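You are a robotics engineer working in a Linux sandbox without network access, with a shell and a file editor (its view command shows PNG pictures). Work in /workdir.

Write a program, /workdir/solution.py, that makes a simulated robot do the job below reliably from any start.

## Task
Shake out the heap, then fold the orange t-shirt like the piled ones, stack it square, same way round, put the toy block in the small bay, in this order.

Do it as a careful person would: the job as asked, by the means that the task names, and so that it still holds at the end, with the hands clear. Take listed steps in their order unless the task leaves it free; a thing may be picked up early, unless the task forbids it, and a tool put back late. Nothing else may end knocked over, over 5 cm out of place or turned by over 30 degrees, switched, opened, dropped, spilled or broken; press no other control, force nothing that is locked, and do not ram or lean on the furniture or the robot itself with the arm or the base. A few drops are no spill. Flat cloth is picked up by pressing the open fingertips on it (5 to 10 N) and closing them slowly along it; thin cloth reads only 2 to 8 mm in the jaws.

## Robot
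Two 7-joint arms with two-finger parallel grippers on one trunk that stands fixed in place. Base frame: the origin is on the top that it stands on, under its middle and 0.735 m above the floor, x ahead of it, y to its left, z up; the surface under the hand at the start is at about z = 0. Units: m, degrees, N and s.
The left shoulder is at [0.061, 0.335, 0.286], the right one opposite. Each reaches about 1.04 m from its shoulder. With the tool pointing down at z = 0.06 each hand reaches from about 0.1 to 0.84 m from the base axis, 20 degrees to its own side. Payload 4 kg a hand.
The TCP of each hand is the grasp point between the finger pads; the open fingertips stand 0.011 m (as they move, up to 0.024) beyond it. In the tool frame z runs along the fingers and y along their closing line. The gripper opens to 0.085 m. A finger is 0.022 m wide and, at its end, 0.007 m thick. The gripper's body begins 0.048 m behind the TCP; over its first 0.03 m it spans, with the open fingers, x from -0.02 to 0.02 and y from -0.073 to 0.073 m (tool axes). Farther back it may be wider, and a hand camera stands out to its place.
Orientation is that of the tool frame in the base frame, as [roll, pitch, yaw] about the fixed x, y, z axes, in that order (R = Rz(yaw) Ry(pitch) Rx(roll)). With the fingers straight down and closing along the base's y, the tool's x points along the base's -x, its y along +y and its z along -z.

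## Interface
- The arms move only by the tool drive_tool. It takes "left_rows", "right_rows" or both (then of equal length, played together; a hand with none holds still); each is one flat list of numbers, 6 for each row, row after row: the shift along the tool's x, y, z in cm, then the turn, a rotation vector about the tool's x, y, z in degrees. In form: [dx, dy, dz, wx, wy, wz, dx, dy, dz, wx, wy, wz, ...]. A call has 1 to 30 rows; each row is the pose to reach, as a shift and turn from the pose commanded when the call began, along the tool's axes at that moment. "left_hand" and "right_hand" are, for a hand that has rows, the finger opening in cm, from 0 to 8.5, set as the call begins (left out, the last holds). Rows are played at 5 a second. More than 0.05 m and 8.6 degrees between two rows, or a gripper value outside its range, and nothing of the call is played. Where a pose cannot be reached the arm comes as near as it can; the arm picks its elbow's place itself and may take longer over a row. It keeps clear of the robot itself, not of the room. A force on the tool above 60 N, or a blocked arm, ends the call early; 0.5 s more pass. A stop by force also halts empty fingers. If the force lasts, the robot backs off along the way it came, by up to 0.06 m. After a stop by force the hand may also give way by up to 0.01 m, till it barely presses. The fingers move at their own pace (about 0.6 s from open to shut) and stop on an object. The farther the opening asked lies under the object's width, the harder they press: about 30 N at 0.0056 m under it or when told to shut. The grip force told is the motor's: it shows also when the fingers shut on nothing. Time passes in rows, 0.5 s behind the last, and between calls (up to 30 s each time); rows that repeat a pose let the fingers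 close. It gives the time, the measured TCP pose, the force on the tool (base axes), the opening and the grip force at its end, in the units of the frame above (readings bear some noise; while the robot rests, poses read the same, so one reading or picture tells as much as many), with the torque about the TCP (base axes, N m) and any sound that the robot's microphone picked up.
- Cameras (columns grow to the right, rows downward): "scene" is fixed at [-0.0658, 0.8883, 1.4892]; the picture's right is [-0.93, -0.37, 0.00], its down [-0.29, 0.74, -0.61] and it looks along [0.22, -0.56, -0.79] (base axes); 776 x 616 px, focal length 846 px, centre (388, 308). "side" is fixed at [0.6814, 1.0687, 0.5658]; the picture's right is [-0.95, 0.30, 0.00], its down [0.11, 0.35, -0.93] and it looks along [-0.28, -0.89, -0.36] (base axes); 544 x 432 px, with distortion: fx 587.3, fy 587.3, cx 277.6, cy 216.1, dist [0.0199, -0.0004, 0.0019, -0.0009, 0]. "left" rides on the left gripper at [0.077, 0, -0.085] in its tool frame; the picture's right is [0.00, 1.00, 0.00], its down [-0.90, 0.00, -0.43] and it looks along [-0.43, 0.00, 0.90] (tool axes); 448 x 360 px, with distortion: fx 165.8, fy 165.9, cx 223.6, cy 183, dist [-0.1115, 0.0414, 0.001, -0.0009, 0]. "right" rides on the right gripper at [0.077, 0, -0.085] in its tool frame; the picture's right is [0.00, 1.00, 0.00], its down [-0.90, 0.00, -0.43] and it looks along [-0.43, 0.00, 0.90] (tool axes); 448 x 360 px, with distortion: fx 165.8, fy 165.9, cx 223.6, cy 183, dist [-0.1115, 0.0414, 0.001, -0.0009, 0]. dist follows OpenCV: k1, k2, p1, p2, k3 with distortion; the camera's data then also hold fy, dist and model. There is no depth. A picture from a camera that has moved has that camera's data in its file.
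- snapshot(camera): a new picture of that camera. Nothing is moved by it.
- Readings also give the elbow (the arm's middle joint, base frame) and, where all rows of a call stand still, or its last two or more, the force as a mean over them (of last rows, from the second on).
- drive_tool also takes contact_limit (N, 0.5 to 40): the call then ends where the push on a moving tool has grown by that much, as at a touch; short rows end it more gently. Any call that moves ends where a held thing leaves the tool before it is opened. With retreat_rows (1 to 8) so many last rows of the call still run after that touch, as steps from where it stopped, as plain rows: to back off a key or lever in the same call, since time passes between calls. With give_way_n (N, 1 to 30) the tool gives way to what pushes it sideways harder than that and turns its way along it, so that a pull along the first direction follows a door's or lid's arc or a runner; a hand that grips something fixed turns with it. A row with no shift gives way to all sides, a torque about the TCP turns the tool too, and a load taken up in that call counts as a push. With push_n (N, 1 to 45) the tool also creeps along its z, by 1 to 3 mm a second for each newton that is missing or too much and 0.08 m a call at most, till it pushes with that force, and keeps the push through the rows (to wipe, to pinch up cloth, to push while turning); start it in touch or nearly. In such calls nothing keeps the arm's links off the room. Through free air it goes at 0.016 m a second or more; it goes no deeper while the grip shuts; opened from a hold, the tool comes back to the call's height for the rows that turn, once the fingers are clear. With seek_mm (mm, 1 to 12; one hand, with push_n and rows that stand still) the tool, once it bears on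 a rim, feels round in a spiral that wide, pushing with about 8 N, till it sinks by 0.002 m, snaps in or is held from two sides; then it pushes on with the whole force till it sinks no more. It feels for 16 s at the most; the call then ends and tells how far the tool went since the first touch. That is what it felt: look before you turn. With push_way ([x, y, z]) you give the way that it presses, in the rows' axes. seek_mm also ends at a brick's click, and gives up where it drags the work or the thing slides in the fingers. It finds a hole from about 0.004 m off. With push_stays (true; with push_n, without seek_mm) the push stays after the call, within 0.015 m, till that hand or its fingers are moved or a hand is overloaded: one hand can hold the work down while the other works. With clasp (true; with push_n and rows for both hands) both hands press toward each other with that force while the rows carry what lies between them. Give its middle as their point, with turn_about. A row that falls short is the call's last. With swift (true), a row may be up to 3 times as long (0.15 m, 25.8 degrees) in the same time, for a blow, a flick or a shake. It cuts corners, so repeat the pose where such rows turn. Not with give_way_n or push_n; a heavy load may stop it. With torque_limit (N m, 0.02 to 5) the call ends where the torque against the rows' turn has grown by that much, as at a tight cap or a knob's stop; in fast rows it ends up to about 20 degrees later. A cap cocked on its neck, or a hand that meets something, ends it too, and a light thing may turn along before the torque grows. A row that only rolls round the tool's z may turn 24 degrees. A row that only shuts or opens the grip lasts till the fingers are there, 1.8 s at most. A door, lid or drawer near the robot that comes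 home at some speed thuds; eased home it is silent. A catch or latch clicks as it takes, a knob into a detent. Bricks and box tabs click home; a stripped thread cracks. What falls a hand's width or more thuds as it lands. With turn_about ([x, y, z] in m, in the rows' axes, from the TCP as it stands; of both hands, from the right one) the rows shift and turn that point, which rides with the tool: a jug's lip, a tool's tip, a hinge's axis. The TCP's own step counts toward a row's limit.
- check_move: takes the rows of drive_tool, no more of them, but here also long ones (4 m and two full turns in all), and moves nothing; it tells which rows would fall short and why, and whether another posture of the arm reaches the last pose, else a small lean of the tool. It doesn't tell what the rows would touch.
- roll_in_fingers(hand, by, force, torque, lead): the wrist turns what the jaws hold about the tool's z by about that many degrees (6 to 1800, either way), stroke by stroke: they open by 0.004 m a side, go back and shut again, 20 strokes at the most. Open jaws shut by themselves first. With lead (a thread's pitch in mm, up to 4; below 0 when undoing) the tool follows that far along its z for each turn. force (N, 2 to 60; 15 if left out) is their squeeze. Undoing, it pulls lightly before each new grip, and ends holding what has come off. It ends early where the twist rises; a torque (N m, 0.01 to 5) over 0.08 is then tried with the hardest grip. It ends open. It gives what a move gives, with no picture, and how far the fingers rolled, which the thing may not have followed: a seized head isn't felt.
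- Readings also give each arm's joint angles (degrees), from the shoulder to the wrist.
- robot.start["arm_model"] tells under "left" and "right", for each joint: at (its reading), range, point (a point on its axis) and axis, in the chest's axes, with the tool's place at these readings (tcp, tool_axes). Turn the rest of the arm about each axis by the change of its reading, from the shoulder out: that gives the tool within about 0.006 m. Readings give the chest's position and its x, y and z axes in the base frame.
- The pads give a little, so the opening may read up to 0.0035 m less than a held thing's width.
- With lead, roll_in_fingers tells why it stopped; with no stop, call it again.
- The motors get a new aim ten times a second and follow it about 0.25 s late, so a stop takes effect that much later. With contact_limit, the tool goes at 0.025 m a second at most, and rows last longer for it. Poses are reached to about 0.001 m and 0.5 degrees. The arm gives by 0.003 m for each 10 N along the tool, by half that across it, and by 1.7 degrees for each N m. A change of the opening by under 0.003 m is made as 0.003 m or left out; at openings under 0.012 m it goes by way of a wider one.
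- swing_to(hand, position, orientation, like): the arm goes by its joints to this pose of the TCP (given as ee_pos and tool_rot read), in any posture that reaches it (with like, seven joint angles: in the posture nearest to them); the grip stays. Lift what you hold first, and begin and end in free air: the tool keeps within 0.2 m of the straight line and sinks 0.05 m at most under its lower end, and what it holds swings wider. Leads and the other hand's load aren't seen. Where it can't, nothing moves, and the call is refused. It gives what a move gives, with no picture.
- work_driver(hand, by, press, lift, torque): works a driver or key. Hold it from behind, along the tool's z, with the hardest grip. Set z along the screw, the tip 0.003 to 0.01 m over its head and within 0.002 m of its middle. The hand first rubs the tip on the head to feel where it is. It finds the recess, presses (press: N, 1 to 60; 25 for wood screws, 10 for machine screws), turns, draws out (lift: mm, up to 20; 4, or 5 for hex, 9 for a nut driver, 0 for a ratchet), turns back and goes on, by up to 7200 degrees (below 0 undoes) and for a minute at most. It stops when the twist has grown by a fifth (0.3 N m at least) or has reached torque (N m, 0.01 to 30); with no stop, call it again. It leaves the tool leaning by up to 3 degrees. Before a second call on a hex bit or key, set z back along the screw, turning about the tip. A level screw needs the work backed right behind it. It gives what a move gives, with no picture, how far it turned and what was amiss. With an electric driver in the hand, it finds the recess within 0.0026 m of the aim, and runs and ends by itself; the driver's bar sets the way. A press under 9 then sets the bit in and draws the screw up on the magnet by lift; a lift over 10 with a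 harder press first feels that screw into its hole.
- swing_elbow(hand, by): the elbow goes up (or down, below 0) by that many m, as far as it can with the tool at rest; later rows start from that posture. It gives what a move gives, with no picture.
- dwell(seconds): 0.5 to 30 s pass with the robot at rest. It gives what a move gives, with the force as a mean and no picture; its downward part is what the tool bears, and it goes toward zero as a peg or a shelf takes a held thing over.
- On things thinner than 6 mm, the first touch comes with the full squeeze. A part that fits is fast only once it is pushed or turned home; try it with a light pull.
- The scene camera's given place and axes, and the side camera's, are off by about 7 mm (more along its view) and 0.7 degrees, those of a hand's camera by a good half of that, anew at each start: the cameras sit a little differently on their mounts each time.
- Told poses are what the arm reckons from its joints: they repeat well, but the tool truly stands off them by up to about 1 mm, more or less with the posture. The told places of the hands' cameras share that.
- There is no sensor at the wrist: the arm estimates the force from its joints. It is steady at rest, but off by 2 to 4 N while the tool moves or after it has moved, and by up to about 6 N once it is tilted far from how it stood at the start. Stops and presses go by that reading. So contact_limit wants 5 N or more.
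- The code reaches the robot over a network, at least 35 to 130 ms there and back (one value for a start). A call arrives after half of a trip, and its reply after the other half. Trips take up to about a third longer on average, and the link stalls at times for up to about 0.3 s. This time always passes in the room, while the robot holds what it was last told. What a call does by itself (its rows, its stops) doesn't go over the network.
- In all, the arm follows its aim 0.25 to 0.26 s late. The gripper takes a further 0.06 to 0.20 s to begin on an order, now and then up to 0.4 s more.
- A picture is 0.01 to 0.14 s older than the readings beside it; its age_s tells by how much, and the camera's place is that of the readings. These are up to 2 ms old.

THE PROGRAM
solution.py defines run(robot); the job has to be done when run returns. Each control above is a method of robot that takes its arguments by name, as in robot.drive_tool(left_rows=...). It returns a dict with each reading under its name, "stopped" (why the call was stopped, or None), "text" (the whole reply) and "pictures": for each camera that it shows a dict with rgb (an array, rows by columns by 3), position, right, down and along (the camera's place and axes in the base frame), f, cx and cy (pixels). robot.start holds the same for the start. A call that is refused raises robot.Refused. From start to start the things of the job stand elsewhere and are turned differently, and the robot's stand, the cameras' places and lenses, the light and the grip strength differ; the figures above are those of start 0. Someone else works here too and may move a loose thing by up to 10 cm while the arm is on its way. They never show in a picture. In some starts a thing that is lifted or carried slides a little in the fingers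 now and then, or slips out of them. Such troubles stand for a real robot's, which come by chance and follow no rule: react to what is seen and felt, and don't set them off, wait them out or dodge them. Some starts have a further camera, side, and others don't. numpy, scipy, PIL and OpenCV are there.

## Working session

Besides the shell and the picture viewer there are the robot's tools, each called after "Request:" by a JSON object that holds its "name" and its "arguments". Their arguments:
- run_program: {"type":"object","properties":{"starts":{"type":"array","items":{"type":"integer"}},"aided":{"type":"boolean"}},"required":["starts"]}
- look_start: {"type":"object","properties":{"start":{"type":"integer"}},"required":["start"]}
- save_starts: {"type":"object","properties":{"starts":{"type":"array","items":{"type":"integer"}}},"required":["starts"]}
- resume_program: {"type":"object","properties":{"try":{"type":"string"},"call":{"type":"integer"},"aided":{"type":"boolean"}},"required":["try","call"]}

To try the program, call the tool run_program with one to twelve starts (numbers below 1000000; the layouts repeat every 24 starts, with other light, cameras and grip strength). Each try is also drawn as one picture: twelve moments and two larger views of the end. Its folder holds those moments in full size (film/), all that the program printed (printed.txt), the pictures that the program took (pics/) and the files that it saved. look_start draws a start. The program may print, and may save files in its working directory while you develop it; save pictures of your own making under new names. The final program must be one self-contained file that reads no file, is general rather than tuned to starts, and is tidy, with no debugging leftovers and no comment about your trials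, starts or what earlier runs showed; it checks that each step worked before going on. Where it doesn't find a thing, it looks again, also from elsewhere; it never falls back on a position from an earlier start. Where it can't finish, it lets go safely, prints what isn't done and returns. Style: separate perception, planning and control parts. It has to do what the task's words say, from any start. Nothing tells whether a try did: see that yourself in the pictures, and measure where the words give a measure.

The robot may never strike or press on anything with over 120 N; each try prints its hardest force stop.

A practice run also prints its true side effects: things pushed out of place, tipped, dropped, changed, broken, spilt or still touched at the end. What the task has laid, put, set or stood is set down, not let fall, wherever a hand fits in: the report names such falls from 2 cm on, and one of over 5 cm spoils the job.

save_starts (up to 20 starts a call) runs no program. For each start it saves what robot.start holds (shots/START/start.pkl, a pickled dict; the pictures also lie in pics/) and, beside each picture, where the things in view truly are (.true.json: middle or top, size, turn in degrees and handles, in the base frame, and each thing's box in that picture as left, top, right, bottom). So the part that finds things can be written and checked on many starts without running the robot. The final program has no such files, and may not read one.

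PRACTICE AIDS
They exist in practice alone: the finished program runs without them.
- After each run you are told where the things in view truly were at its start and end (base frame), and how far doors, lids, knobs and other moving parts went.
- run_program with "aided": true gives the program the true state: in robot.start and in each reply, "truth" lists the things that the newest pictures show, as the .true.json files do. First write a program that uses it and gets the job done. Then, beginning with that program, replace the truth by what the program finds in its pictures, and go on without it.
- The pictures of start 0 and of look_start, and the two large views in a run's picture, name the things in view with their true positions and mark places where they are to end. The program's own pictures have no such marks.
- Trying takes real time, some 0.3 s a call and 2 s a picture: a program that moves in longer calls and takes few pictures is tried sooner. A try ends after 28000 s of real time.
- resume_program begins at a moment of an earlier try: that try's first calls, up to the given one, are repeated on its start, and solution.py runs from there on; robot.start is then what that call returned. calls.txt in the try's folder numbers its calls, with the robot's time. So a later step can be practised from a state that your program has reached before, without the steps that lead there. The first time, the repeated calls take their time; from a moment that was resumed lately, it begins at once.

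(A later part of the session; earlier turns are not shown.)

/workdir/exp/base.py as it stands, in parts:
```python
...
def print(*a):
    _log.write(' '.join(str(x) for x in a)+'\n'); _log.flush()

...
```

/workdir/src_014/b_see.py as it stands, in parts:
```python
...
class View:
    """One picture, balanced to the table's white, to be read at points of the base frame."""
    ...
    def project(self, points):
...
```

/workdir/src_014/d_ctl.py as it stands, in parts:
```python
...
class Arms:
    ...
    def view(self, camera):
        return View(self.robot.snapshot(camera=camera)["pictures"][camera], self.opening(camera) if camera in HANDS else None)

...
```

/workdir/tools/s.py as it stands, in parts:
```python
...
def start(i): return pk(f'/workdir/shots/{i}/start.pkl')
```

View /workdir/out/a.png

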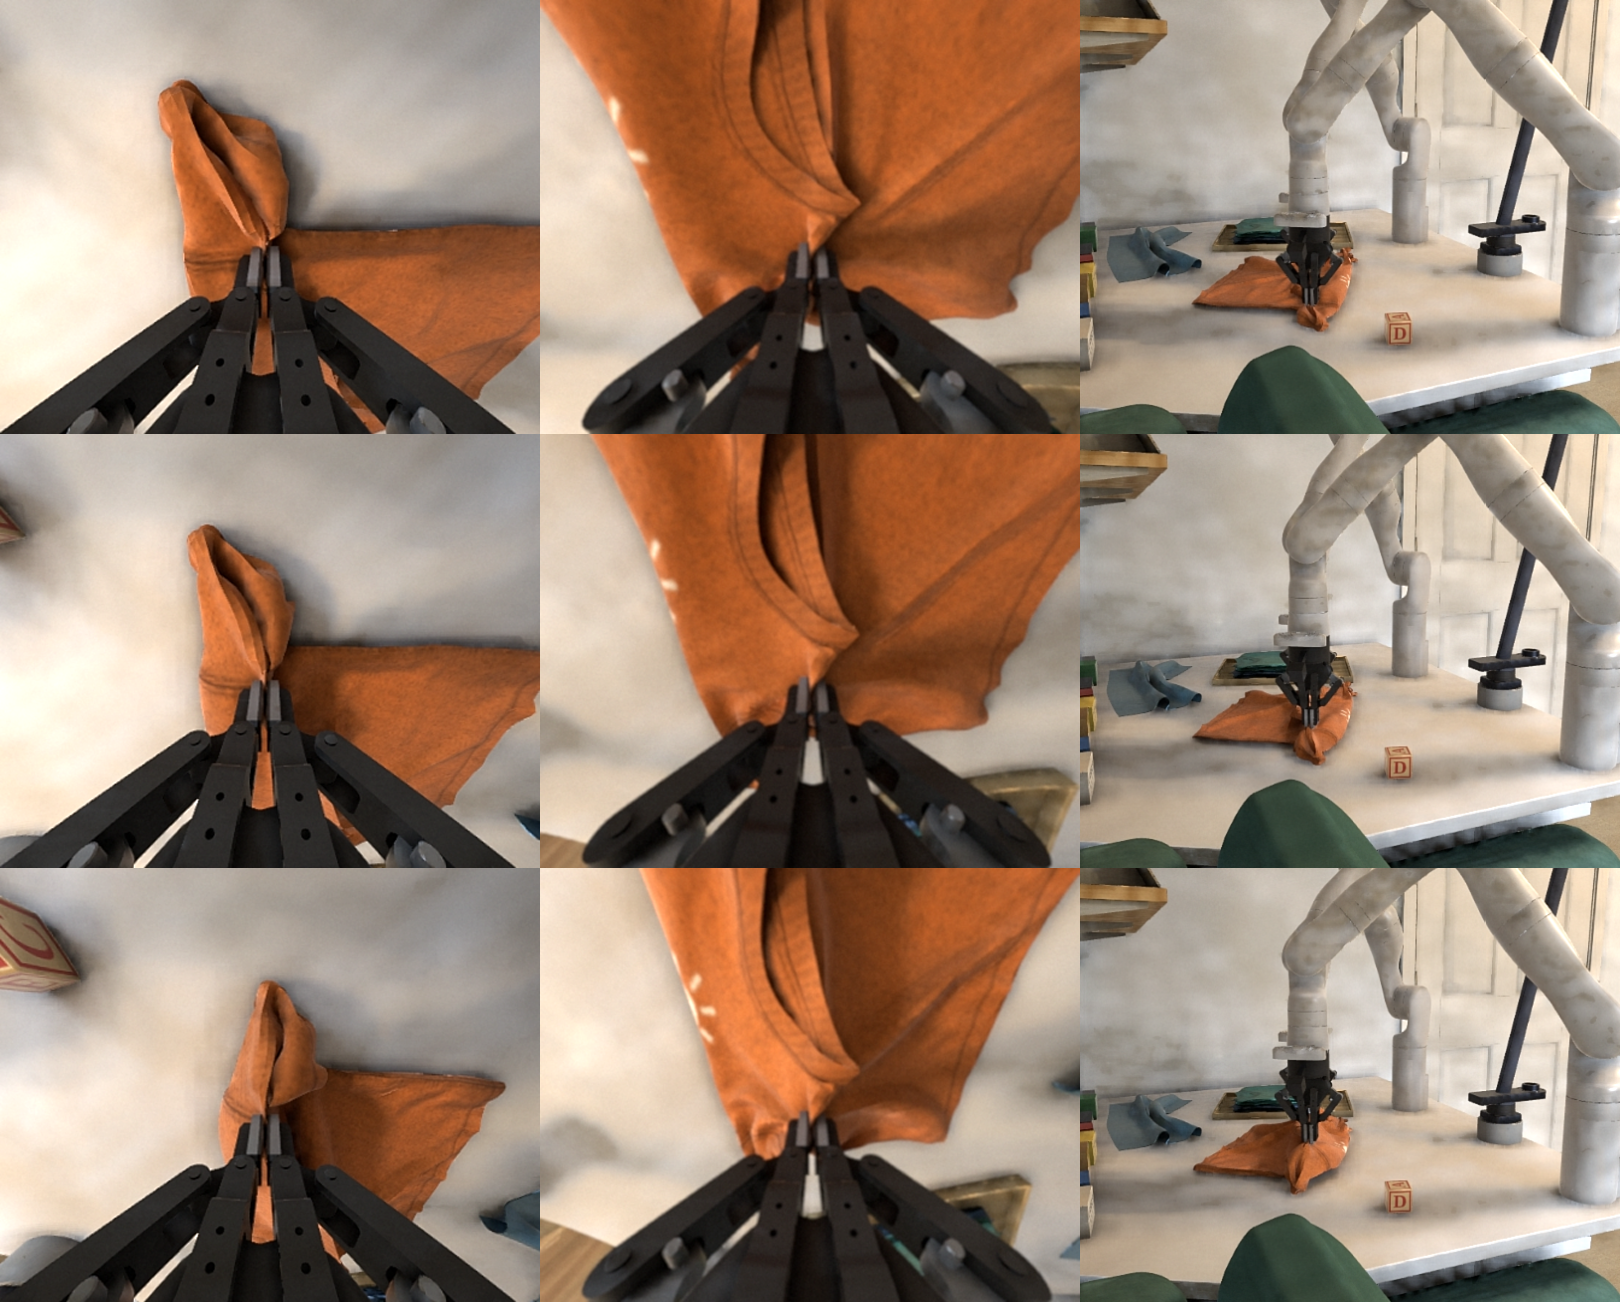

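```bash
cd /workdir && sed -n '/^TUNE/,/^def fold_side/p' src_009/c_plan.py; sed -n '/^def turn_over/,/^SHOULDER_L/p' src_009/c_plan.py;  grep -n -B1 -A8 'def open_collar' src_009/e_job.py; python -m tools.flap 6 7 2>&1 | cut -c1-200; ls exp; for k in 49 133 156 245; do grep -m1 '^tune' runs/009_start$k/log.txt | cut -c1-200; done
```

```text
TUNE = dict(flap_half=0.085, flap_drag=0.015, flap_stroke=((0, 0), (0.002, 0), (0.03, 0.004), (0.045, 0.05)),
            side_slack=0.016, side_stroke=((0, 0), (0.002, 0), (0.02, 0.004), (0.035, 0.05)), side_lean=25,
            half_stroke=((0, 0), (0.002, 0), (0.025, 0.004), (0.04, 0.05)), half_over=0.008,
            carry_tilt=20, carry_back=0.035, carry_open=0.032, carry_in=0.006, carry_press=0.0, carry_land=0.006,
            carry_stroke=((0, 0), (0.002, 0), (0.025, 0.002), (0.035, 0.05)))


def crosswise(heading):
    """The hands' headings with which their fingers close along a heading."""
    return [{"left": heading + left, "right": heading + right} for left, right in ((90, -90), (-90, -90), (90, 90))]


def open_collar(shirt, crease, press):
    """Turn back the shoulders, which lie folded over the crease onto the shirt's back."""
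    flat = {hand: shirt.at(-SHOULDER_LENGTH, SIDE[hand] * TUNE["flap_half"]) for hand in HANDS}
    grips = {hand: crease.at(*(crease.local(flat[hand]) * (-1, 1) - (0.024, 0))) for hand in HANDS}
    ends = {hand: flat[hand] + (0.012 - TUNE["flap_drag"]) * shirt.axes[0] for hand in HANDS}
    rise = {hand: 0.3 * np.linalg.norm(ends[hand] - grips[hand]) for hand in HANDS}
    return [turn_over(grips, ends, headings, press, 0.005, rise, TUNE["flap_stroke"], end_lean=10)
            for headings in crosswise(shirt.heading)]


def fold_side(shirt, sign, hem_reach, cuff):
def turn_over(grips, ends, headings, press, land, rise, stroke, tilt=0, end_lean=15):
    """Pinch an edge with both hands, swing it over to the ends, and stroke it flat while letting go."""
    onward = normalised(sum(ends[hand] - grips[hand] for hand in HANDS))
    beats = pinch({hand: Way(grips[hand], press, headings[hand], tilt * onward) for hand in HANDS}, 0.035)
    paths = {hand: arc(grips[hand], ends[hand], press + 0.006, land, rise[hand]) for hand in HANDS}
    for k, lean in enumerate(np.linspace(tilt + 5, -end_lean, 6)):
        beats.append(Beat({hand: Way(*paths[hand][k], headings[hand], lean * onward) for hand in HANDS}))
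    for k, (length, lift) in enumerate(stroke):
        beats.append(Beat({hand: Way(ends[hand] + length * onward, land + lift, headings[hand], -end_lean * onward,
                                     level=0.5 if lift < 0.02 else 0) for hand in HANDS}, 0.02 if k == 0 else None, 0.03))
    return beats


SHOULDER_LENGTH, BODY_WIDTH, FOLD_WIDTH = 0.405, 0.315, 0.18
base.py
dbg.py
e1.py
e2.py
e3.py
e4.py
job5.py
vary10.py
vary11.py
tune {'flap_half': 0.085, 'flap_drag': 0.035, 'flap_stroke': ((0, 0), (0.002, 0), (0.03, 0.004), (0.045, 0.05)), 'side_slack': 0.016, 'side_stroke': ((0, 0), (0.002, 0), (0.02, 0.004), (0.035, 0.05)),
tune {'flap_half': 0.11, 'flap_drag': 0.015, 'flap_stroke': ((0, 0), (0.002, 0), (0.03, 0.004), (0.045, 0.05)), 'side_slack': 0.016, 'side_stroke': ((0, 0), (0.002, 0), (0.03, 0.012), (0.04, 0.05)), '
tune {'flap_half': 0.085, 'flap_drag': 0.035, 'flap_stroke': ((0, 0), (0.002, 0), (0.03, 0.004), (0.045, 0.05)), 'side_slack': 0.016, 'side_stroke': ((0, 0), (0.002, 0), (0.02, 0.004), (0.035, 0.05)),
tune {'flap_half': 0.085, 'flap_drag': 0.035, 'flap_stroke': ((0, 0), (0.002, 0), (0.03, 0.004), (0.045, 0.05)), 'side_slack': 0.016, 'side_stroke': ((0, 0), (0.002, 0), (0.03, 0.012), (0.04, 0.05)), grep: src_009/e_job.py: No such file or directory
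```

```bash
cd /workdir && sed -n '/^heap strain 14/,/^CRASH/p' runs/014_start871/log.txt | grep -v '^     [lr] [-0-9]*:' | cut -c1-170 | head -60; for k in 911 922 983 991 1009 1077 1106 1142; do echo "== $k"; grep -E '^(SETB|   REFUSED|  MOVED|= (is_narrow|is_halved|is_stacked|stays))' runs/014_start$k/log.txt | grep -v 'False cpu' | sed 's/ cpu.*//' | cut -c1-190 | head -14; done
```

```text
heap strain 14.1
     ? 3:l.near 0.009 l.az 0.015 | 4:l.az 0.015 | 10:l.shelf 0.010 | 11:l.j7 0.010 | 17:l.j2 0.009 | 19:l.j2 0.009 | 22:l.az 0.017 | 23:l.az 0.010 | 24:l.shelf 0.012 | 25
   #12 drive_tool 12 {} t 28.0 real 3 None
      l [0.3511, 0.1897, 0.2522] [-0.1, 1.2, 0.6] w 0.0199 0.1 [  17    2  -10  116    2   57 -150]
      r [0.5292, 0.0432, 0.2526] [1.9, -1.5, 0.9] w 0.0199 0.0 [ 24  27 -13  90  -8  38 -29]
   #13 drive_tool 12 {} t 33.8 real 6 None
      l [0.343, 0.2022, 0.0903] [-1.0, 0.9, 0.5] w 0.0199 0.1 [-101  -31 -124  137  -33   17 -134]
      r [0.6178, 0.13, 0.0916] [1.9, -1.1, 1.9] w 0.0199 0.2 [ 21  55 -25  74  12  27  21]
   #14 swing_elbow 0 {'hand': 'left', 'by': np.float64(0.034)} t 36.0 real 3 None
      l [0.343, 0.2024, 0.0904] [0.3, 0.9, -0.7] w 0.0199 0.0 [-111  -26 -138  137   -2   14 -165]
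      r [0.6179, 0.13, 0.0918] [2.0, -1.0, 1.8] w 0.0199 0.0 [ 21  55 -25  74  12  27  21]
   #15 drive_tool 8 {'left_hand': 3.8, 'right_hand': 3.8} t 39.6 real 12 None
      l [0.3679, 0.1854, 0.0243] [-1.5, 2.1, 4.4] w 0.038 0.7 [-142  -36 -153  130  -56   23  -97]
      r [0.5997, 0.1541, 0.0265] [2.6, -0.4, 3.7] w 0.038 0.3 [ 26  60 -22  76  13  19  18]
   #16 drive_tool 1 {'left_hand': 0, 'right_hand': 0} t 45.3 real 93 None
      l [0.3689, 0.1865, 0.0251] [0.7, 2.8, 6.2] w 0.0011 8.7 [-142  -36 -153  130  -56   23  -98]
      r [0.5994, 0.1548, 0.0277] [1.3, -1.0, 5.5] w 0.0029 27.8 [ 26  60 -22  76  13  20  18]
   #17 drive_tool 13 {} t 48.6 real 52 None
      l [0.3231, 0.252, 0.1545] [0.0, 0.7, 1.3] w 0.0011 8.5 [-101  -13 -111  135  -14   33 -124]
      r [0.5606, 0.096, 0.1562] [2.4, -0.4, 1.2] w 0.0025 27.9 [ 47  40   9  83  -4  35 -42]
   #18 swing_elbow 0 {'hand': 'left', 'by': 0.02} t 49.9 real 16 None
      l [0.3233, 0.2519, 0.1545] [-0.5, 1.2, 1.4] w 0.0011 8.1 [-110  -10 -122  135   -6   32 -132]
      r [0.5608, 0.0959, 0.1562] [2.6, -0.3, 1.3] w 0.0025 27.6 [ 47  40   9  83  -4  34 -41]
   #19 drive_tool 13 {} t 53.9 real 46 None
      l [0.2187, 0.2759, 0.4063] [0.0, 2.2, 0.4] w 0.0008 7.9 [ -89    3 -121   96   11  111 -148]
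      r [0.5315, -0.0319, 0.404] [2.4, -0.6, 1.2] w 0.0025 27.1 [ 41  24  19  61 -13  82 -68]
   #20 drive_tool 14 {'swift': True} t 56.2 real 30 stopped in row 6 (left hand): the held thing left the tool; the commanded pose is now the measured one
      l [0.2381, 0.3024, 0.452] [2.0, 1.1, -0.8] w 0.0 1.0 [ -92   15 -141   93   23  114 -161]
      r [0.5534, -0.0102, 0.4483] [1.8, -0.5, -0.8] w 0.0025 27.8 [ 40  17  18  68 -17  68 -66]
      ! ['stopped in row 6 (left hand): the held thing left the tool; the commanded pose is now the measured one']
SETBACK shake_out stopped in row 6 (left hand): the held thing left the tool; the commanded pose is now the measured one
   #21 drive_tool 8 {} t 58.4 real 27 None
      l [0.238, 0.3024, 0.4518] [1.8, 0.7, -0.7] w 0.0 0.9 [ -92   15 -141   93   23  114 -161]
      r [0.553, -0.011, 0.1227] [2.5, -0.7, 1.7] w 0.0025 28.2 [ 27  34  -2 106 -35  13 -40]
   #22 drive_tool 11 {'contact_limit': 8} t 62.3 real 54 None
      l [0.2379, 0.3023, 0.4519] [1.5, 0.5, -0.6] w 0.0 0.8 [ -92   15 -141   93   23  114 -161]
      r [0.5543, -0.0098, 0.0433] [1.9, 0.0, 8.2] w 0.0025 28.2 [ 18  45 -16 108 -35  -2 -34]
   #23 drive_tool 1 {'left_hand': 3.0, 'right_hand': 3.0} t 64.7 real 38 None
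      l [0.2379, 0.3023, 0.4519] [1.7, 0.3, -0.7] w 0.03 0.0 [ -92   15 -141   93   23  114 -161]
      r [0.5555, -0.0096, 0.047] [3.8, -2.0, 3.1] w 0.0312 0.1 [ 18  45 -16 108 -35  -2 -34]
   #24 drive_tool 3 {} t 65.9 real 19 None
      l [0.238, 0.3022, 0.4519] [1.7, 0.4, -0.7] w 0.03 0.0 [ -92   15 -141   93   23  114 -161]
      r [0.5527, -0.0107, 0.1429] [3.2, -0.5, 0.3] w 0.0304 0.1 [ 28  32   0 105 -35  16 -41]
s1 strain 1.4
   #25 drive_tool 6 {'left_hand': 2.0, 'right_hand': 2.0} t 67.8 real 10 None
      l [0.3729, 0.2226, 0.3555] [-0.1, 1.4, -0.3] w 0.0199 0.1 [ -98  -19 -129   94   22   87 -142]
      r [0.4438, 0.0132, 0.3551] [1.7, 0.2, -0.3] w 0.0203 0.1 [  45   26   13   65  -13   87 -106]
   #26 swing_to 0 {'hand': 'left', 'position': [0.3729, 0.2226, 0.3555], 'like': [19.817738412463363, 25.0, 0.0, 85.0, 0.0, 75.0, -126.61773841246335], 'orientation': [15
      l [0.373, 0.2222, 0.3556] [1.2, 2.2, 0.6] w 0.0199 0.0 [  49   13    2   95   31   94 -158]
      r [0.4439, 0.0132, 0.3553] [2.3, 0.0, 0.2] w 0.0203 0.0 [  45   26   13   65  -13   87 -106]
  truth [0.574, 0.018, 0.033] [[0.56, -0.072, 0.002], [0.474, 0.032, 0.019], [0.526, -0.004, 0.061], [0.543, 0.051, 0.001]] [0.555, -0.032, 0.026] 0.16 0.104
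   #27 snap s1_left
   #28 snap s1_right
CRASH Traceback (most recent call last):
== 911
= is_narrow False [-0.298  0.223] [-0.298 -0.226] neck 0.007 hem 0.151 -0.156
= is_narrow False [-0.287  0.071] [-0.296 -0.226] neck 0.003 hem 0.067 -0.147
= is_narrow True [-0.268  0.079] [-0.295 -0.07 ] neck -0.005 hem 0.074 -0.068
= is_halved False [0.423 0.263] 36.5 0.381 x 0.141 all [0.403 0.154] widths [0.126 0.144 0.14  0.144 0.148 0.139]
= is_halved True [0.515 0.335] 45.0 0.179 x 0.146 all [0.19 0.15] widths [0.15  0.15  0.15  0.146 0.141 0.123]
= is_stacked False [ 0.358 -0.119] -6.8 0.210 x 0.171 all [0.22  0.183] widths [0.154 0.162 0.168 0.176 0.181 0.153] off [0.016 0.007] -0.6
= is_stacked True [ 0.341 -0.118] -6.3 0.213 x 0.178 all [0.227 0.192] widths [0.154 0.161 0.175 0.184 0.19  0.169] off [-0.001  0.006] -0.1
= stays True [0.309 0.577] 11.3 0.038 x 0.035 -> [0.305 0.574] 10.3 0.039 x 0.038 true [0.302, 0.579, 0.02] -81.0
= stays True [0.305 0.574] 10.3 0.039 x 0.038 -> [0.298 0.578] 7.8 0.032 x 0.036 true [0.302, 0.579, 0.02] -81.0
  MOVED toy block [0.302, 0.579, 0.02] [0.182, -0.104, 0.025] 172.0 0
== 922
= is_narrow False [-0.301  0.234] [-0.303 -0.221] neck 0.008 hem 0.152 -0.156
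= is_narrow False [-0.303  0.082] [-0.305 -0.221] neck -0.001 hem 0.083 -0.148
= is_narrow True [-0.306  0.109] [-0.28  -0.059] neck 0.028 hem 0.086 -0.067
= is_halved False [0.403 0.189] 50.9 0.392 x 0.159 all [0.404 0.165] widths [0.153 0.161 0.161 0.161 0.159 0.15 ]
= is_halved True [0.478 0.284] 54.3 0.197 x 0.159 all [0.205 0.165] widths [0.16  0.161 0.16  0.159 0.156 0.135]
= is_stacked True [ 0.379 -0.194] 3.6 0.220 x 0.182 all [0.236 0.195] widths [0.167 0.165 0.179 0.186 0.195 0.191] off [0.003 0.01 ] 0.6
= stays True [0.37  0.555] 81.9 0.037 x 0.039 -> [0.368 0.552] 81.9 0.039 x 0.040 true [0.363, 0.556, 0.02] -99.0
= stays True [0.368 0.552] 81.9 0.039 x 0.040 -> [0.36  0.556] 80.5 0.037 x 0.033 true [0.363, 0.556, 0.02] -99.0
  MOVED toy block [0.363, 0.556, 0.02] [0.215, -0.207, 0.025] -178.0 0
== 983
= is_narrow False [-0.302  0.229] [-0.326 -0.235] neck 0.006 hem 0.155 -0.153
SETBACK fold_side a hand fell short of its path
= is_narrow False [-0.324  0.115] [-0.311 -0.236] neck 0.016 hem 0.079 -0.140
= is_narrow False [-0.28   0.132] [-0.282 -0.053] neck 0.016 hem 0.082 -0.052
= is_narrow True [-0.319  0.084] [-0.311 -0.065] neck -0.011 hem -0.004 -0.058
= is_halved False [0.375 0.261] 40.7 0.368 x 0.127 all [0.416 0.153] widths [0.148 0.149 0.136 0.118 0.094 0.068]
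= is_halved True [0.463 0.344] 45.2 0.177 x 0.139 all [0.189 0.146] widths [0.143 0.144 0.144 0.139 0.13  0.123]
= is_stacked True [ 0.327 -0.12 ] -8.1 0.208 x 0.155 all [0.222 0.162] widths [0.149 0.156 0.16  0.156 0.152 0.148] off [-0.005  0.005] -2.1
= stays True [0.304 0.581] 8.7 0.039 x 0.040 -> [0.304 0.581] 9.1 0.041 x 0.041 true [0.302, 0.579, 0.02] -81.0
= stays True [0.304 0.581] 9.1 0.041 x 0.041 -> [0.3   0.579] 9.9 0.034 x 0.040 true [0.302, 0.579, 0.02] -81.0
  MOVED toy block [0.302, 0.579, 0.02] [0.162, -0.104, 0.025] 172.0 0
== 991
= is_narrow False [-0.31   0.221] [-0.304 -0.232] neck -0.005 hem 0.140 -0.159
= is_narrow False [-0.308  0.071] [-0.305 -0.232] neck 0.002 hem 0.066 -0.145
= is_narrow True [-0.303  0.093] [-0.302 -0.067] neck 0.000 hem 0.076 -0.058
= is_halved False [0.331 0.096] 54.9 0.397 x 0.139 all [0.411 0.162] widths [0.124 0.149 0.139 0.144 0.145 0.131]
= is_halved True [0.394 0.203] 54.1 0.196 x 0.138 all [0.199 0.15 ] widths [0.148 0.144 0.14  0.137 0.131 0.105]
SETBACK stack stopped in row 11 (left hand): the arm was blocked; the commanded pose is now the measured one
SETBACK stack the fingers shut on nothing
SETBACK stack the fingers shut on nothing
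== 1009
= is_narrow False [-0.308  0.233] [-0.303 -0.22 ] neck 0.008 hem 0.143 -0.154
= is_narrow False [-0.304  0.084] [-0.305 -0.219] neck 0.010 hem 0.055 -0.148
= is_narrow True [-0.297  0.099] [-0.3   -0.053] neck 0.013 hem 0.059 -0.055
= is_halved False [0.41  0.123] 15.0 0.397 x 0.129 all [0.413 0.153] widths [0.127 0.152 0.131 0.126 0.124 0.12 ]
= is_halved True [0.529 0.151] 23.8 0.186 x 0.125 all [0.198 0.133] widths [0.131 0.132 0.022 0.122 0.118 0.117]
= is_stacked True [ 0.39  -0.325] 15.2 0.205 x 0.145 all [0.224 0.153] widths [0.144 0.143 0.145 0.145 0.147 0.146] off [-0.003  0.01 ] 0.7
= stays True [0.372 0.416] 4.6 0.038 x 0.036 -> [0.369 0.413] 4.1 0.040 x 0.039 true [0.369, 0.419, 0.02] -85.0
= stays True [0.369 0.413] 4.1 0.040 x 0.039 -> [0.368 0.414] 4.1 0.040 x 0.038 true [0.369, 0.419, 0.02] -85.0
  MOVED toy block [0.369, 0.419, 0.02] [0.238, -0.379, 0.025] 102.0 0
== 1077
= is_narrow False [-0.312  0.232] [-0.309 -0.229] neck 0.002 hem 0.141 -0.156
= is_narrow False [-0.306  0.071] [-0.309 -0.223] neck -0.009 hem 0.058 -0.151
= is_narrow True [-0.309  0.091] [-0.301 -0.073] neck 0.012 hem 0.062 -0.065
= is_halved False [0.414 0.151] 24.1 0.388 x 0.149 all [0.408 0.161] widths [0.159 0.156 0.153 0.151 0.141 0.132]
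= is_halved True [0.529 0.195] 26.8 0.192 x 0.146 all [0.21  0.157] widths [0.157 0.152 0.149 0.141 0.141 0.137]
= is_stacked True [ 0.381 -0.383] 22.8 0.215 x 0.180 all [0.226 0.204] widths [0.155 0.16  0.171 0.188 0.204 0.199] off [0.005 0.003] -0.1
= stays True [0.358 0.399] 74.7 0.034 x 0.038 -> [0.355 0.4  ] 76.0 0.040 x 0.040 true [0.359, 0.4, 0.02] -104.0
= stays True [0.355 0.4  ] 76.0 0.040 x 0.040 -> [0.357 0.401] 76.0 0.038 x 0.041 true [0.359, 0.4, 0.02] -104.0
SETBACK put_block_away a hand fell short of its path
  MOVED toy block [0.359, 0.4, 0.02] [0.174, -0.295, 0.02] 111.0 0
= stays False [0.357 0.401] 76.0 0.038 x 0.041 -> [ 0.169 -0.303] 11.0 0.042 x 0.052 true [0.174, -0.295, 0.02] 111.0
= stays False [ 0.169 -0.303] 11.0 0.042 x 0.052 -> [ 0.195 -0.348] 90.0 0.046 x 0.097 true [0.174, -0.295, 0.02] 111.0
= stays True [ 0.195 -0.348] 90.0 0.046 x 0.097 -> [ 0.195 -0.348] 90.0 0.047 x 0.095 true [0.174, -0.295, 0.02] 111.0
= stays False [ 0.195 -0.348] 90.0 0.047 x 0.095 -> [ 0.169 -0.302] 22.4 0.048 x 0.045 true [0.174, -0.295, 0.02] 111.0
== 1106
= is_narrow False [-0.302  0.237] [-0.308 -0.228] neck -0.002 hem 0.153 -0.158
= is_narrow False [-0.301  0.078] [-0.308 -0.227] neck 0.003 hem 0.075 -0.152
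= is_narrow True [-0.296  0.086] [-0.3   -0.067] neck -0.002 hem 0.080 -0.064
= is_halved False [0.416 0.063] 30.8 0.385 x 0.134 all [0.404 0.151] widths [0.13  0.138 0.131 0.134 0.135 0.135]
= is_halved True [0.512 0.121] 32.1 0.192 x 0.143 all [0.201 0.151] widths [0.151 0.148 0.146 0.146 0.135 0.13 ]
= is_stacked True [ 0.365 -0.478] 8.8 0.204 x 0.168 all [0.213 0.188] widths [0.151 0.156 0.161 0.169 0.179 0.182] off [-0.002  0.001] -1.0
= stays True [0.313 0.3  ] 16.7 0.029 x 0.038 -> [0.3   0.299] 16.3 0.039 x 0.038 true [0.301, 0.299, 0.02] -73.0
= stays True [0.3   0.299] 16.3 0.039 x 0.038 -> [0.302 0.298] 16.7 0.037 x 0.036 true [0.301, 0.299, 0.02] -73.0
  MOVED toy block [0.301, 0.299, 0.02] [0.211, -0.502, 0.025] 7.0 0
== 1142
= is_narrow False [-0.305  0.246] [-0.311 -0.226] neck 0.006 hem 0.144 -0.157
= is_narrow False [-0.307  0.084] [-0.311 -0.223] neck 0.003 hem 0.059 -0.151
= is_narrow True [-0.306  0.103] [-0.303 -0.061] neck 0.017 hem 0.073 -0.060
= is_halved False [0.403 0.125] 23.4 0.395 x 0.151 all [0.412 0.161] widths [0.155 0.159 0.154 0.148 0.142 0.133]
= is_halved True [0.513 0.172] 26.0 0.197 x 0.150 all [0.209 0.154] widths [0.152 0.153 0.153 0.149 0.149 0.145]
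= is_stacked True [ 0.372 -0.325] -12.0 0.216 x 0.183 all [0.226 0.202] widths [0.159 0.171 0.183 0.189 0.198 0.195] off [0.    0.005] -0.2
= stays True [0.327 0.39 ] 90.0 0.036 x 0.019 -> [0.317 0.389] 63.4 0.041 x 0.041 true [0.313, 0.389, 0.02] -116.0
= stays False [0.317 0.389] 63.4 0.041 x 0.041 -> [0.306 0.395] 64.8 0.039 x 0.039 true [0.313, 0.389, 0.02] -116.0
= stays True [0.306 0.395] 64.8 0.039 x 0.039 -> [0.317 0.389] 63.4 0.041 x 0.041 true [0.313, 0.389, 0.02] -116.0
= stays True [0.317 0.389] 63.4 0.041 x 0.041 -> [0.306 0.395] 65.6 0.039 x 0.039 true [0.313, 0.389, 0.02] -116.0
  MOVED toy block [0.313, 0.389, 0.02] [0.21, -0.295, 0.025] -103.0 0
```

```bash
cd /workdir && cat tools/neck.py | head -40; python -m tools.stages 14 s3b,s3c,s4b,s5 0.0027 8 911 922 983 991 1009 1077 1106 1142; ls runs/014_start911/*.pkl | xargs -n1 basename | tr '\n' ' '
```

```text
"""python -m tools.neck RUN tags cols starts..: close views with the true neck and corners marked"""
from tools.sides import *
from tools.stages import fused
run=int(sys.argv[1]); cols=int(sys.argv[3]); only=sys.argv[4:]; ims=[];lab=[]
KEY=dict(s2='is_open True',s3='is_halved False',s4='is_halved True',s5='is_stacked True')
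for tag in sys.argv[2].split(','):
  for d in dirs(run):
    n=d.split('start')[-1]
    if only and n not in only: continue
    try:
        T=truths(d); txt=open(d+'/log.txt').read(); f=last(d,tag,'right'); name=os.path.basename(f)[:-4]; t=T[name]
        m=re.findall(KEY[tag]+r' \[(.*?)\] (\S+)',txt)[-1]; B=S.Frame(np.array(m[0].split(),float),float(m[1]))
        c=B.at(dict(s2=-.3,s3=-.1).get(tag,0)); size=(0.28,0.5) if tag=='s2' else (0.28,0.26); res=.00095 if tag!='s2' else .00095*.5/.26
        o=fused(d,name.split('_')[0],size,res,dict(s5=.06,s4=.015).get(tag,.005),B.heading,c); H,W=o.shape[:2]; F=S.Frame(c,B.heading)
        for q,col in [(t[2],(0,255,0))]+[(q,(255,0,0)) for q in t[1][:2]]+[(q,(255,255,0)) for q in t[1][2:]]:
            a,b=F.local(q); cv2.circle(o,(int(W/2-b/res),int(H/2-a/res)),4,col,1,cv2.LINE_AA)
        if tag=='s5':
            P=re.findall(r'pile true \[(.*?)\] (\S+)',txt)
            if P:
                box=S.Box(np.array(P[-1][0].split(),float),float(P[-1][1]),.217,.178); q=F.local(box.corners())
                cv2.polylines(o,[np.c_[W/2-q[:,1]/res,H/2-q[:,0]/res].astype(np.int32)],True,(0,255,255),1,cv2.LINE_AA)
        ims.append(cv2.copyMakeBorder(o,0,max(0,295-H),0,0,cv2.BORDER_CONSTANT)[:295]); lab.append(n+' '+tag)
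    except Exception as e: pass
cv2.imwrite('out/a.png',mont(ims,cols,1.0,lab))
block_left.pkl blockb_left.pkl heap_left.pkl heap_right.pkl s1_left.pkl s1_right.pkl s2_left.pkl s2_right.pkl s3_left.pkl s3_right.pkl s3b_left.pkl s3b_right.pkl s4_left.pkl s4_right.pkl s5_right.pkl s5b_right.pkl s6_right.pkl stack_right.pkl sv_left.pkl sv_right.pkl svb_right.pkl 
```

View /workdir/out/a.png

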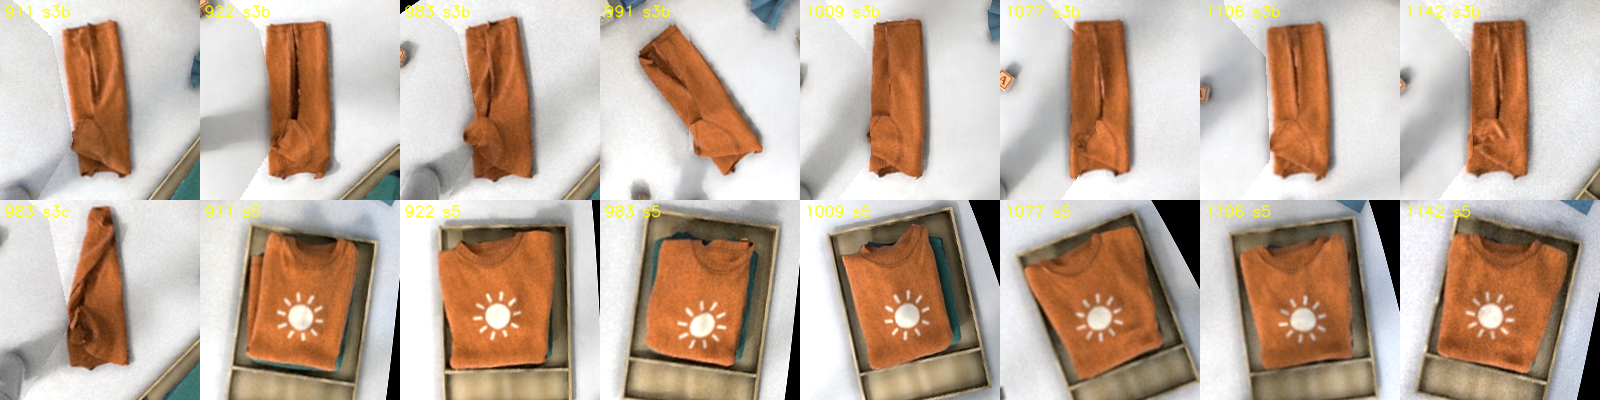

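```bash
cd /workdir && python -m tools.neck 14 s3,s4,s5 6 911 922 1009 1077 1106 1142
```

```text
(no output)
```

View /workdir/out/a.png

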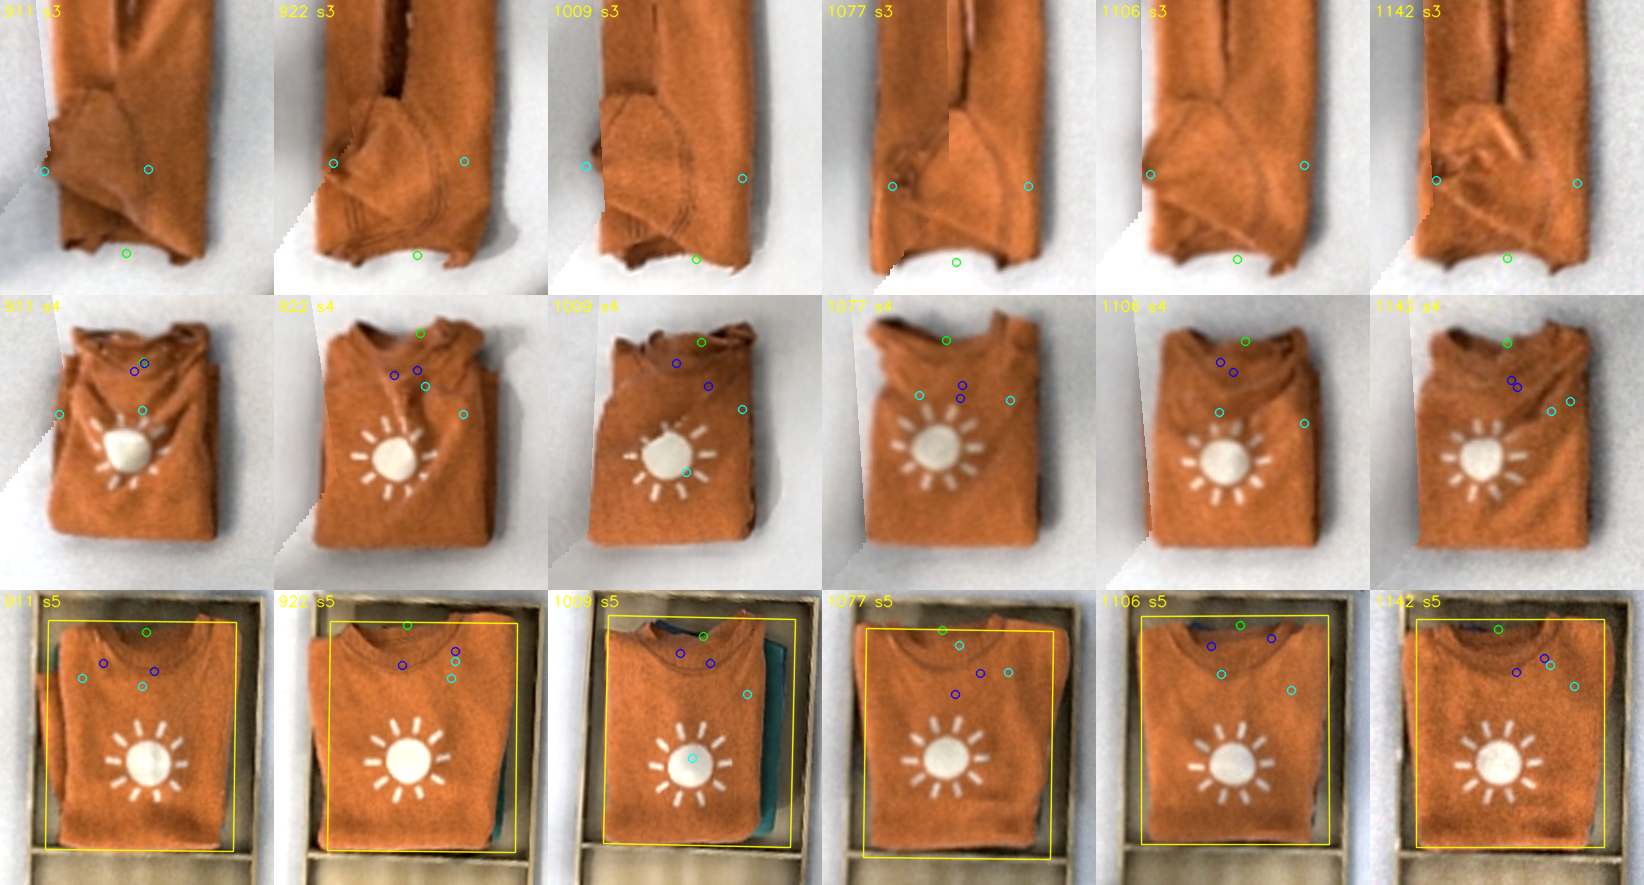

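```bash
cd /workdir && cat tools/sides.py | head -20; cat start0/pics/000_left.json | head -c 900; echo; python - <<E
from tools.s import *
ims=[]
for i in (0,3,7,601,610,623):
    st=start(i); ims.append(np.vstack([rgb(st['pictures'][c],(448,360),1.5)[110:] for c in ('left','right')]))
a=np.vstack([np.hstack(ims[:3]),np.hstack(ims[3:])])
cv2.imwrite('out/a.png',a)
E
```

```text
"""python -m tools.sides RUN: edges (mm) left/right of the true neck's line at the stages"""
from tools.s import *
import re,ast
S=mod()
def truths(d):
    out={};last=None
    for l in open(d+'/log.txt'):
        if l.startswith('  truth'):
            m=re.match(r'  truth (\[.*?\]) (\[\[.*?\]\]) (\[.*?\]) (\S+) (\S+)',l); last=[np.array(ast.literal_eval(x)) for x in m.groups()]
        if ' snap ' in l: out[l.split()[-1]]=last
    return out
def last(d,tag,cam): 
    f=sorted(glob.glob(f'{d}/{tag}*_{cam}.pkl')); return f[-1] if f else None
if __name__=='__main__':
  for d in dirs(int(sys.argv[1])):
    T=truths(d); row=d.split('start')[-1].rjust(4)
    txt=open(d+'/log.txt').read()
    for tag,z,key in (('s3',.006,'is_halved False'),('s4',.012,'is_halved True'),('s5',.06,'is_stacked True')):
        try:
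            fs=[f for f in (last(d,tag,'left'),last(d,tag,'right')) if f]; t=T[os.path.basename(fs[-1])[:-4]]
{"position": [0.3632, 0.1312, 0.431], "right": [-0.0005, 1.0, -0.0], "down": [0.9026, 0.0004, 0.4305], "along": [0.4305, 0.0002, -0.9026], "f": 165.8, "cx": 223.6, "cy": 183.0, "fy": 165.9, "dist": [-0.1115, 0.0414, 0.001, -0.0009, 0], "model": "radial", "age_s": 0.029}
```

View /workdir/out/a.png

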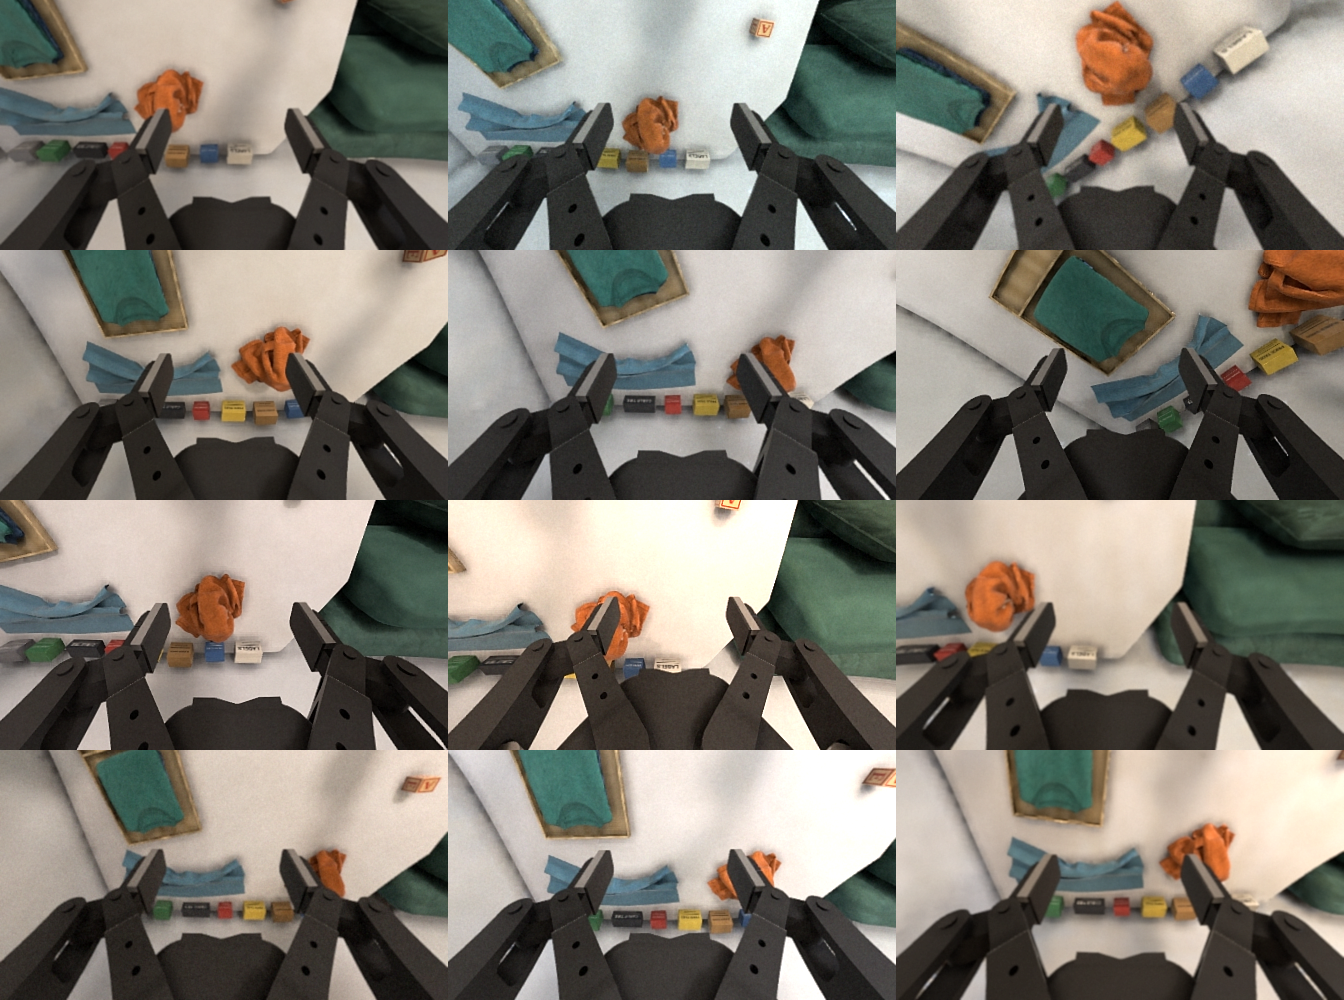

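```bash
cd /workdir && ls runs/014_start1009/pics | head; ls runs/014_start1009 | grep -v pkl; python - <<E
from tools.s import *
S=mod()
from scipy.spatial.transform import Rotation as Rot
ims=[]
for i in (0,3,601,602,603,604):
  for c in ('left',):
    st=start(i); p=st['pictures'][c]; v=S.View(p,0.085); R=Rot.from_euler('xyz',st[c+'_tool_rot'],degrees=True).as_matrix(); t=np.array(st[c+'_ee_pos'])
    im=cv2.resize(rgb(p,None,2.2)[195:285,115:335],None,fx=3.6,fy=3.6,interpolation=cv2.INTER_CUBIC)
    for s in (1,-1):
        P=np.array([(0.011,s*.0495,-0.02),(0.011,s*.0495,0.011),(0.011,s*.0425,0.011),(-0.011,s*.0425,0.011),(-0.011,s*.0425,-0.02)])
        u,w=v.project(t+P@R.T); cv2.polylines(im,[np.c_[(u-115+.5)*3.6,(w-195+.5)*3.6].astype(np.int32)],False,(0,255,0),1)
    ims.append(im)
cv2.imwrite('out/a.png',np.vstack([np.hstack(ims[k:k+2]) for k in (0,2,4)]))
E
```

```text
000_left.json
000_left.png
000_right.json
000_right.png
000_scene.json
000_scene.png
000_side.json
000_side.png
005_left.json
005_left.png
calls.txt
film
film.png
log.txt
pics
printed.txt
solution.py
```

View /workdir/out/a.png

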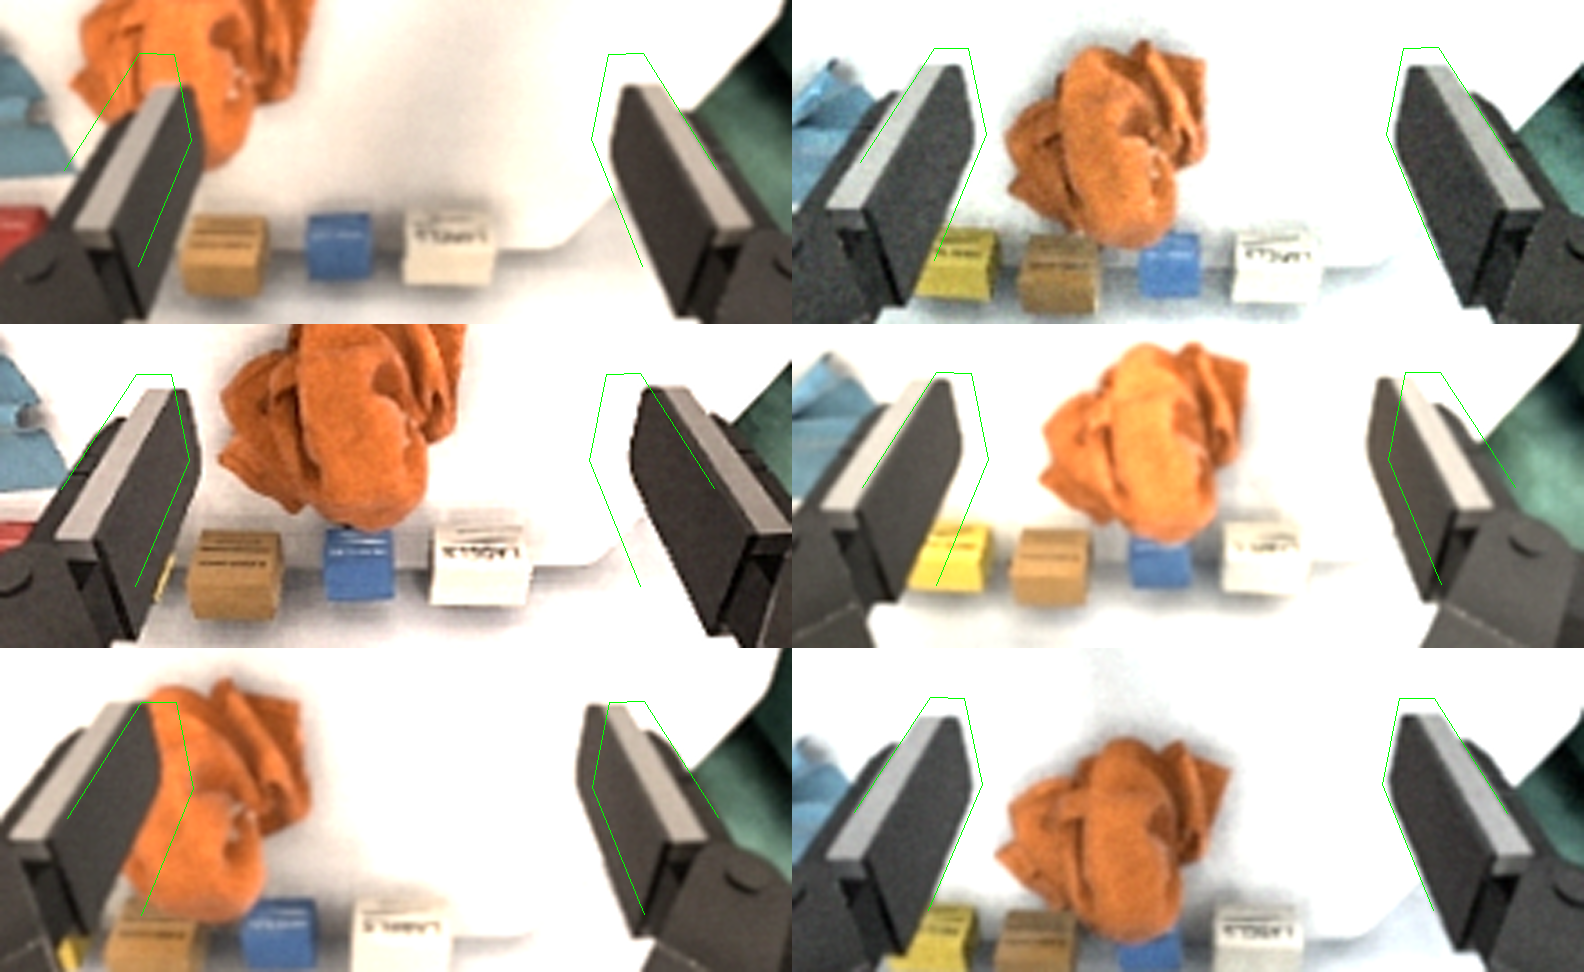

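```bash
cd /workdir && cat > tools/cal.py <<'E'
from tools.s import *
import itertools
S=mod()
from scipy.spatial.transform import Rotation as Rot
END=-0.0265
def marks(end=END,half=0.0425):
    along=end+np.linspace(0.0012,0.028,9)
    light=[(0.011,half+y,z) for y in (0.001,0.003,0.005) for z in along]
    dark=[(x,half,z) for x in (0.0095,0.006) for z in along]+[(0.011,half+y,end-z) for y in (0.001,0.003,0.005) for z in (0.001,0.003)]
    P=np.array(light+dark); sign=np.r_[np.ones(len(light)),-np.ones(len(dark))]
    return np.vstack([P,P*(1,-1,1)]),np.tile(sign,2)
def fit(view,tcp,axes,**k):
    P,sign=marks(**k); sign=(sign-sign.mean())/sign.std(); grey=np.log(view.image.mean(2)); shift=np.zeros(3)
    for step,n in ((0.0015,10),(0.0003,6)):
        C=shift+step*np.array(list(itertools.product(range(-n,n+1),repeat=3)))
        g=cv2.remap(grey,*view.project(tcp+(P-C[:,None])@axes.T),cv2.INTER_LINEAR)
        sc=(g*sign).mean(1)/(g.std(1)+0.02); shift=C[sc.argmax()]
    return shift,sc.max()
if __name__=='__main__':
    out=[];t0=time.time();M=[]
    for i in sorted(int(d) for d in os.listdir('shots')):
        st=start(i)
        for c in ('left','right'):
            p=st['pictures'][c]; R=Rot.from_euler('xyz',st[c+'_tool_rot'],degrees=True).as_matrix(); t=np.array(st[c+'_ee_pos'])
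            s,sc=fit(S.View(p,0.085),t,R); out.append(np.r_[i,s*1000,sc]); M.append(np.r_[(np.array(p['position'])-t)@R,np.array(p['along'])@R,st[c+'_grip_width']])
    out=np.array(out); np.set_printoptions(precision=3,suppress=True); print(time.time()-t0,out.mean(0),out.std(0),out.min(0),out.max(0)); print(out[np.argsort(out[:,4])[:8]]); print(np.min(M,0),np.max(M,0))
E
python -m tools.cal
```

```text
14.960411310195923 [454.274  -1.796   0.17    1.193   0.918] [281.124   3.063   2.543   4.675   0.013] [  0.    -13.5    -6.3   -13.5     0.851] [703.      8.1     6.     14.7     0.939]
[[ 12.      3.     -5.1    -6.      0.851]
 [684.      1.8    -3.     -0.6     0.852]
 [604.     -2.1    -0.6    -0.      0.882]
 [642.     -3.6    -4.5     8.1     0.883]
 [  4.      2.4     2.4     4.2     0.885]
 [638.     -2.7     2.4     0.9     0.886]
 [625.      0.9    -0.6    -3.9     0.887]
 [601.     -4.5    -5.1     6.3     0.887]]
[ 0.075 -0.001 -0.085 -0.432 -0.003  0.902  0.085] [ 0.079  0.001 -0.08  -0.428  0.003  0.904  0.085]
```

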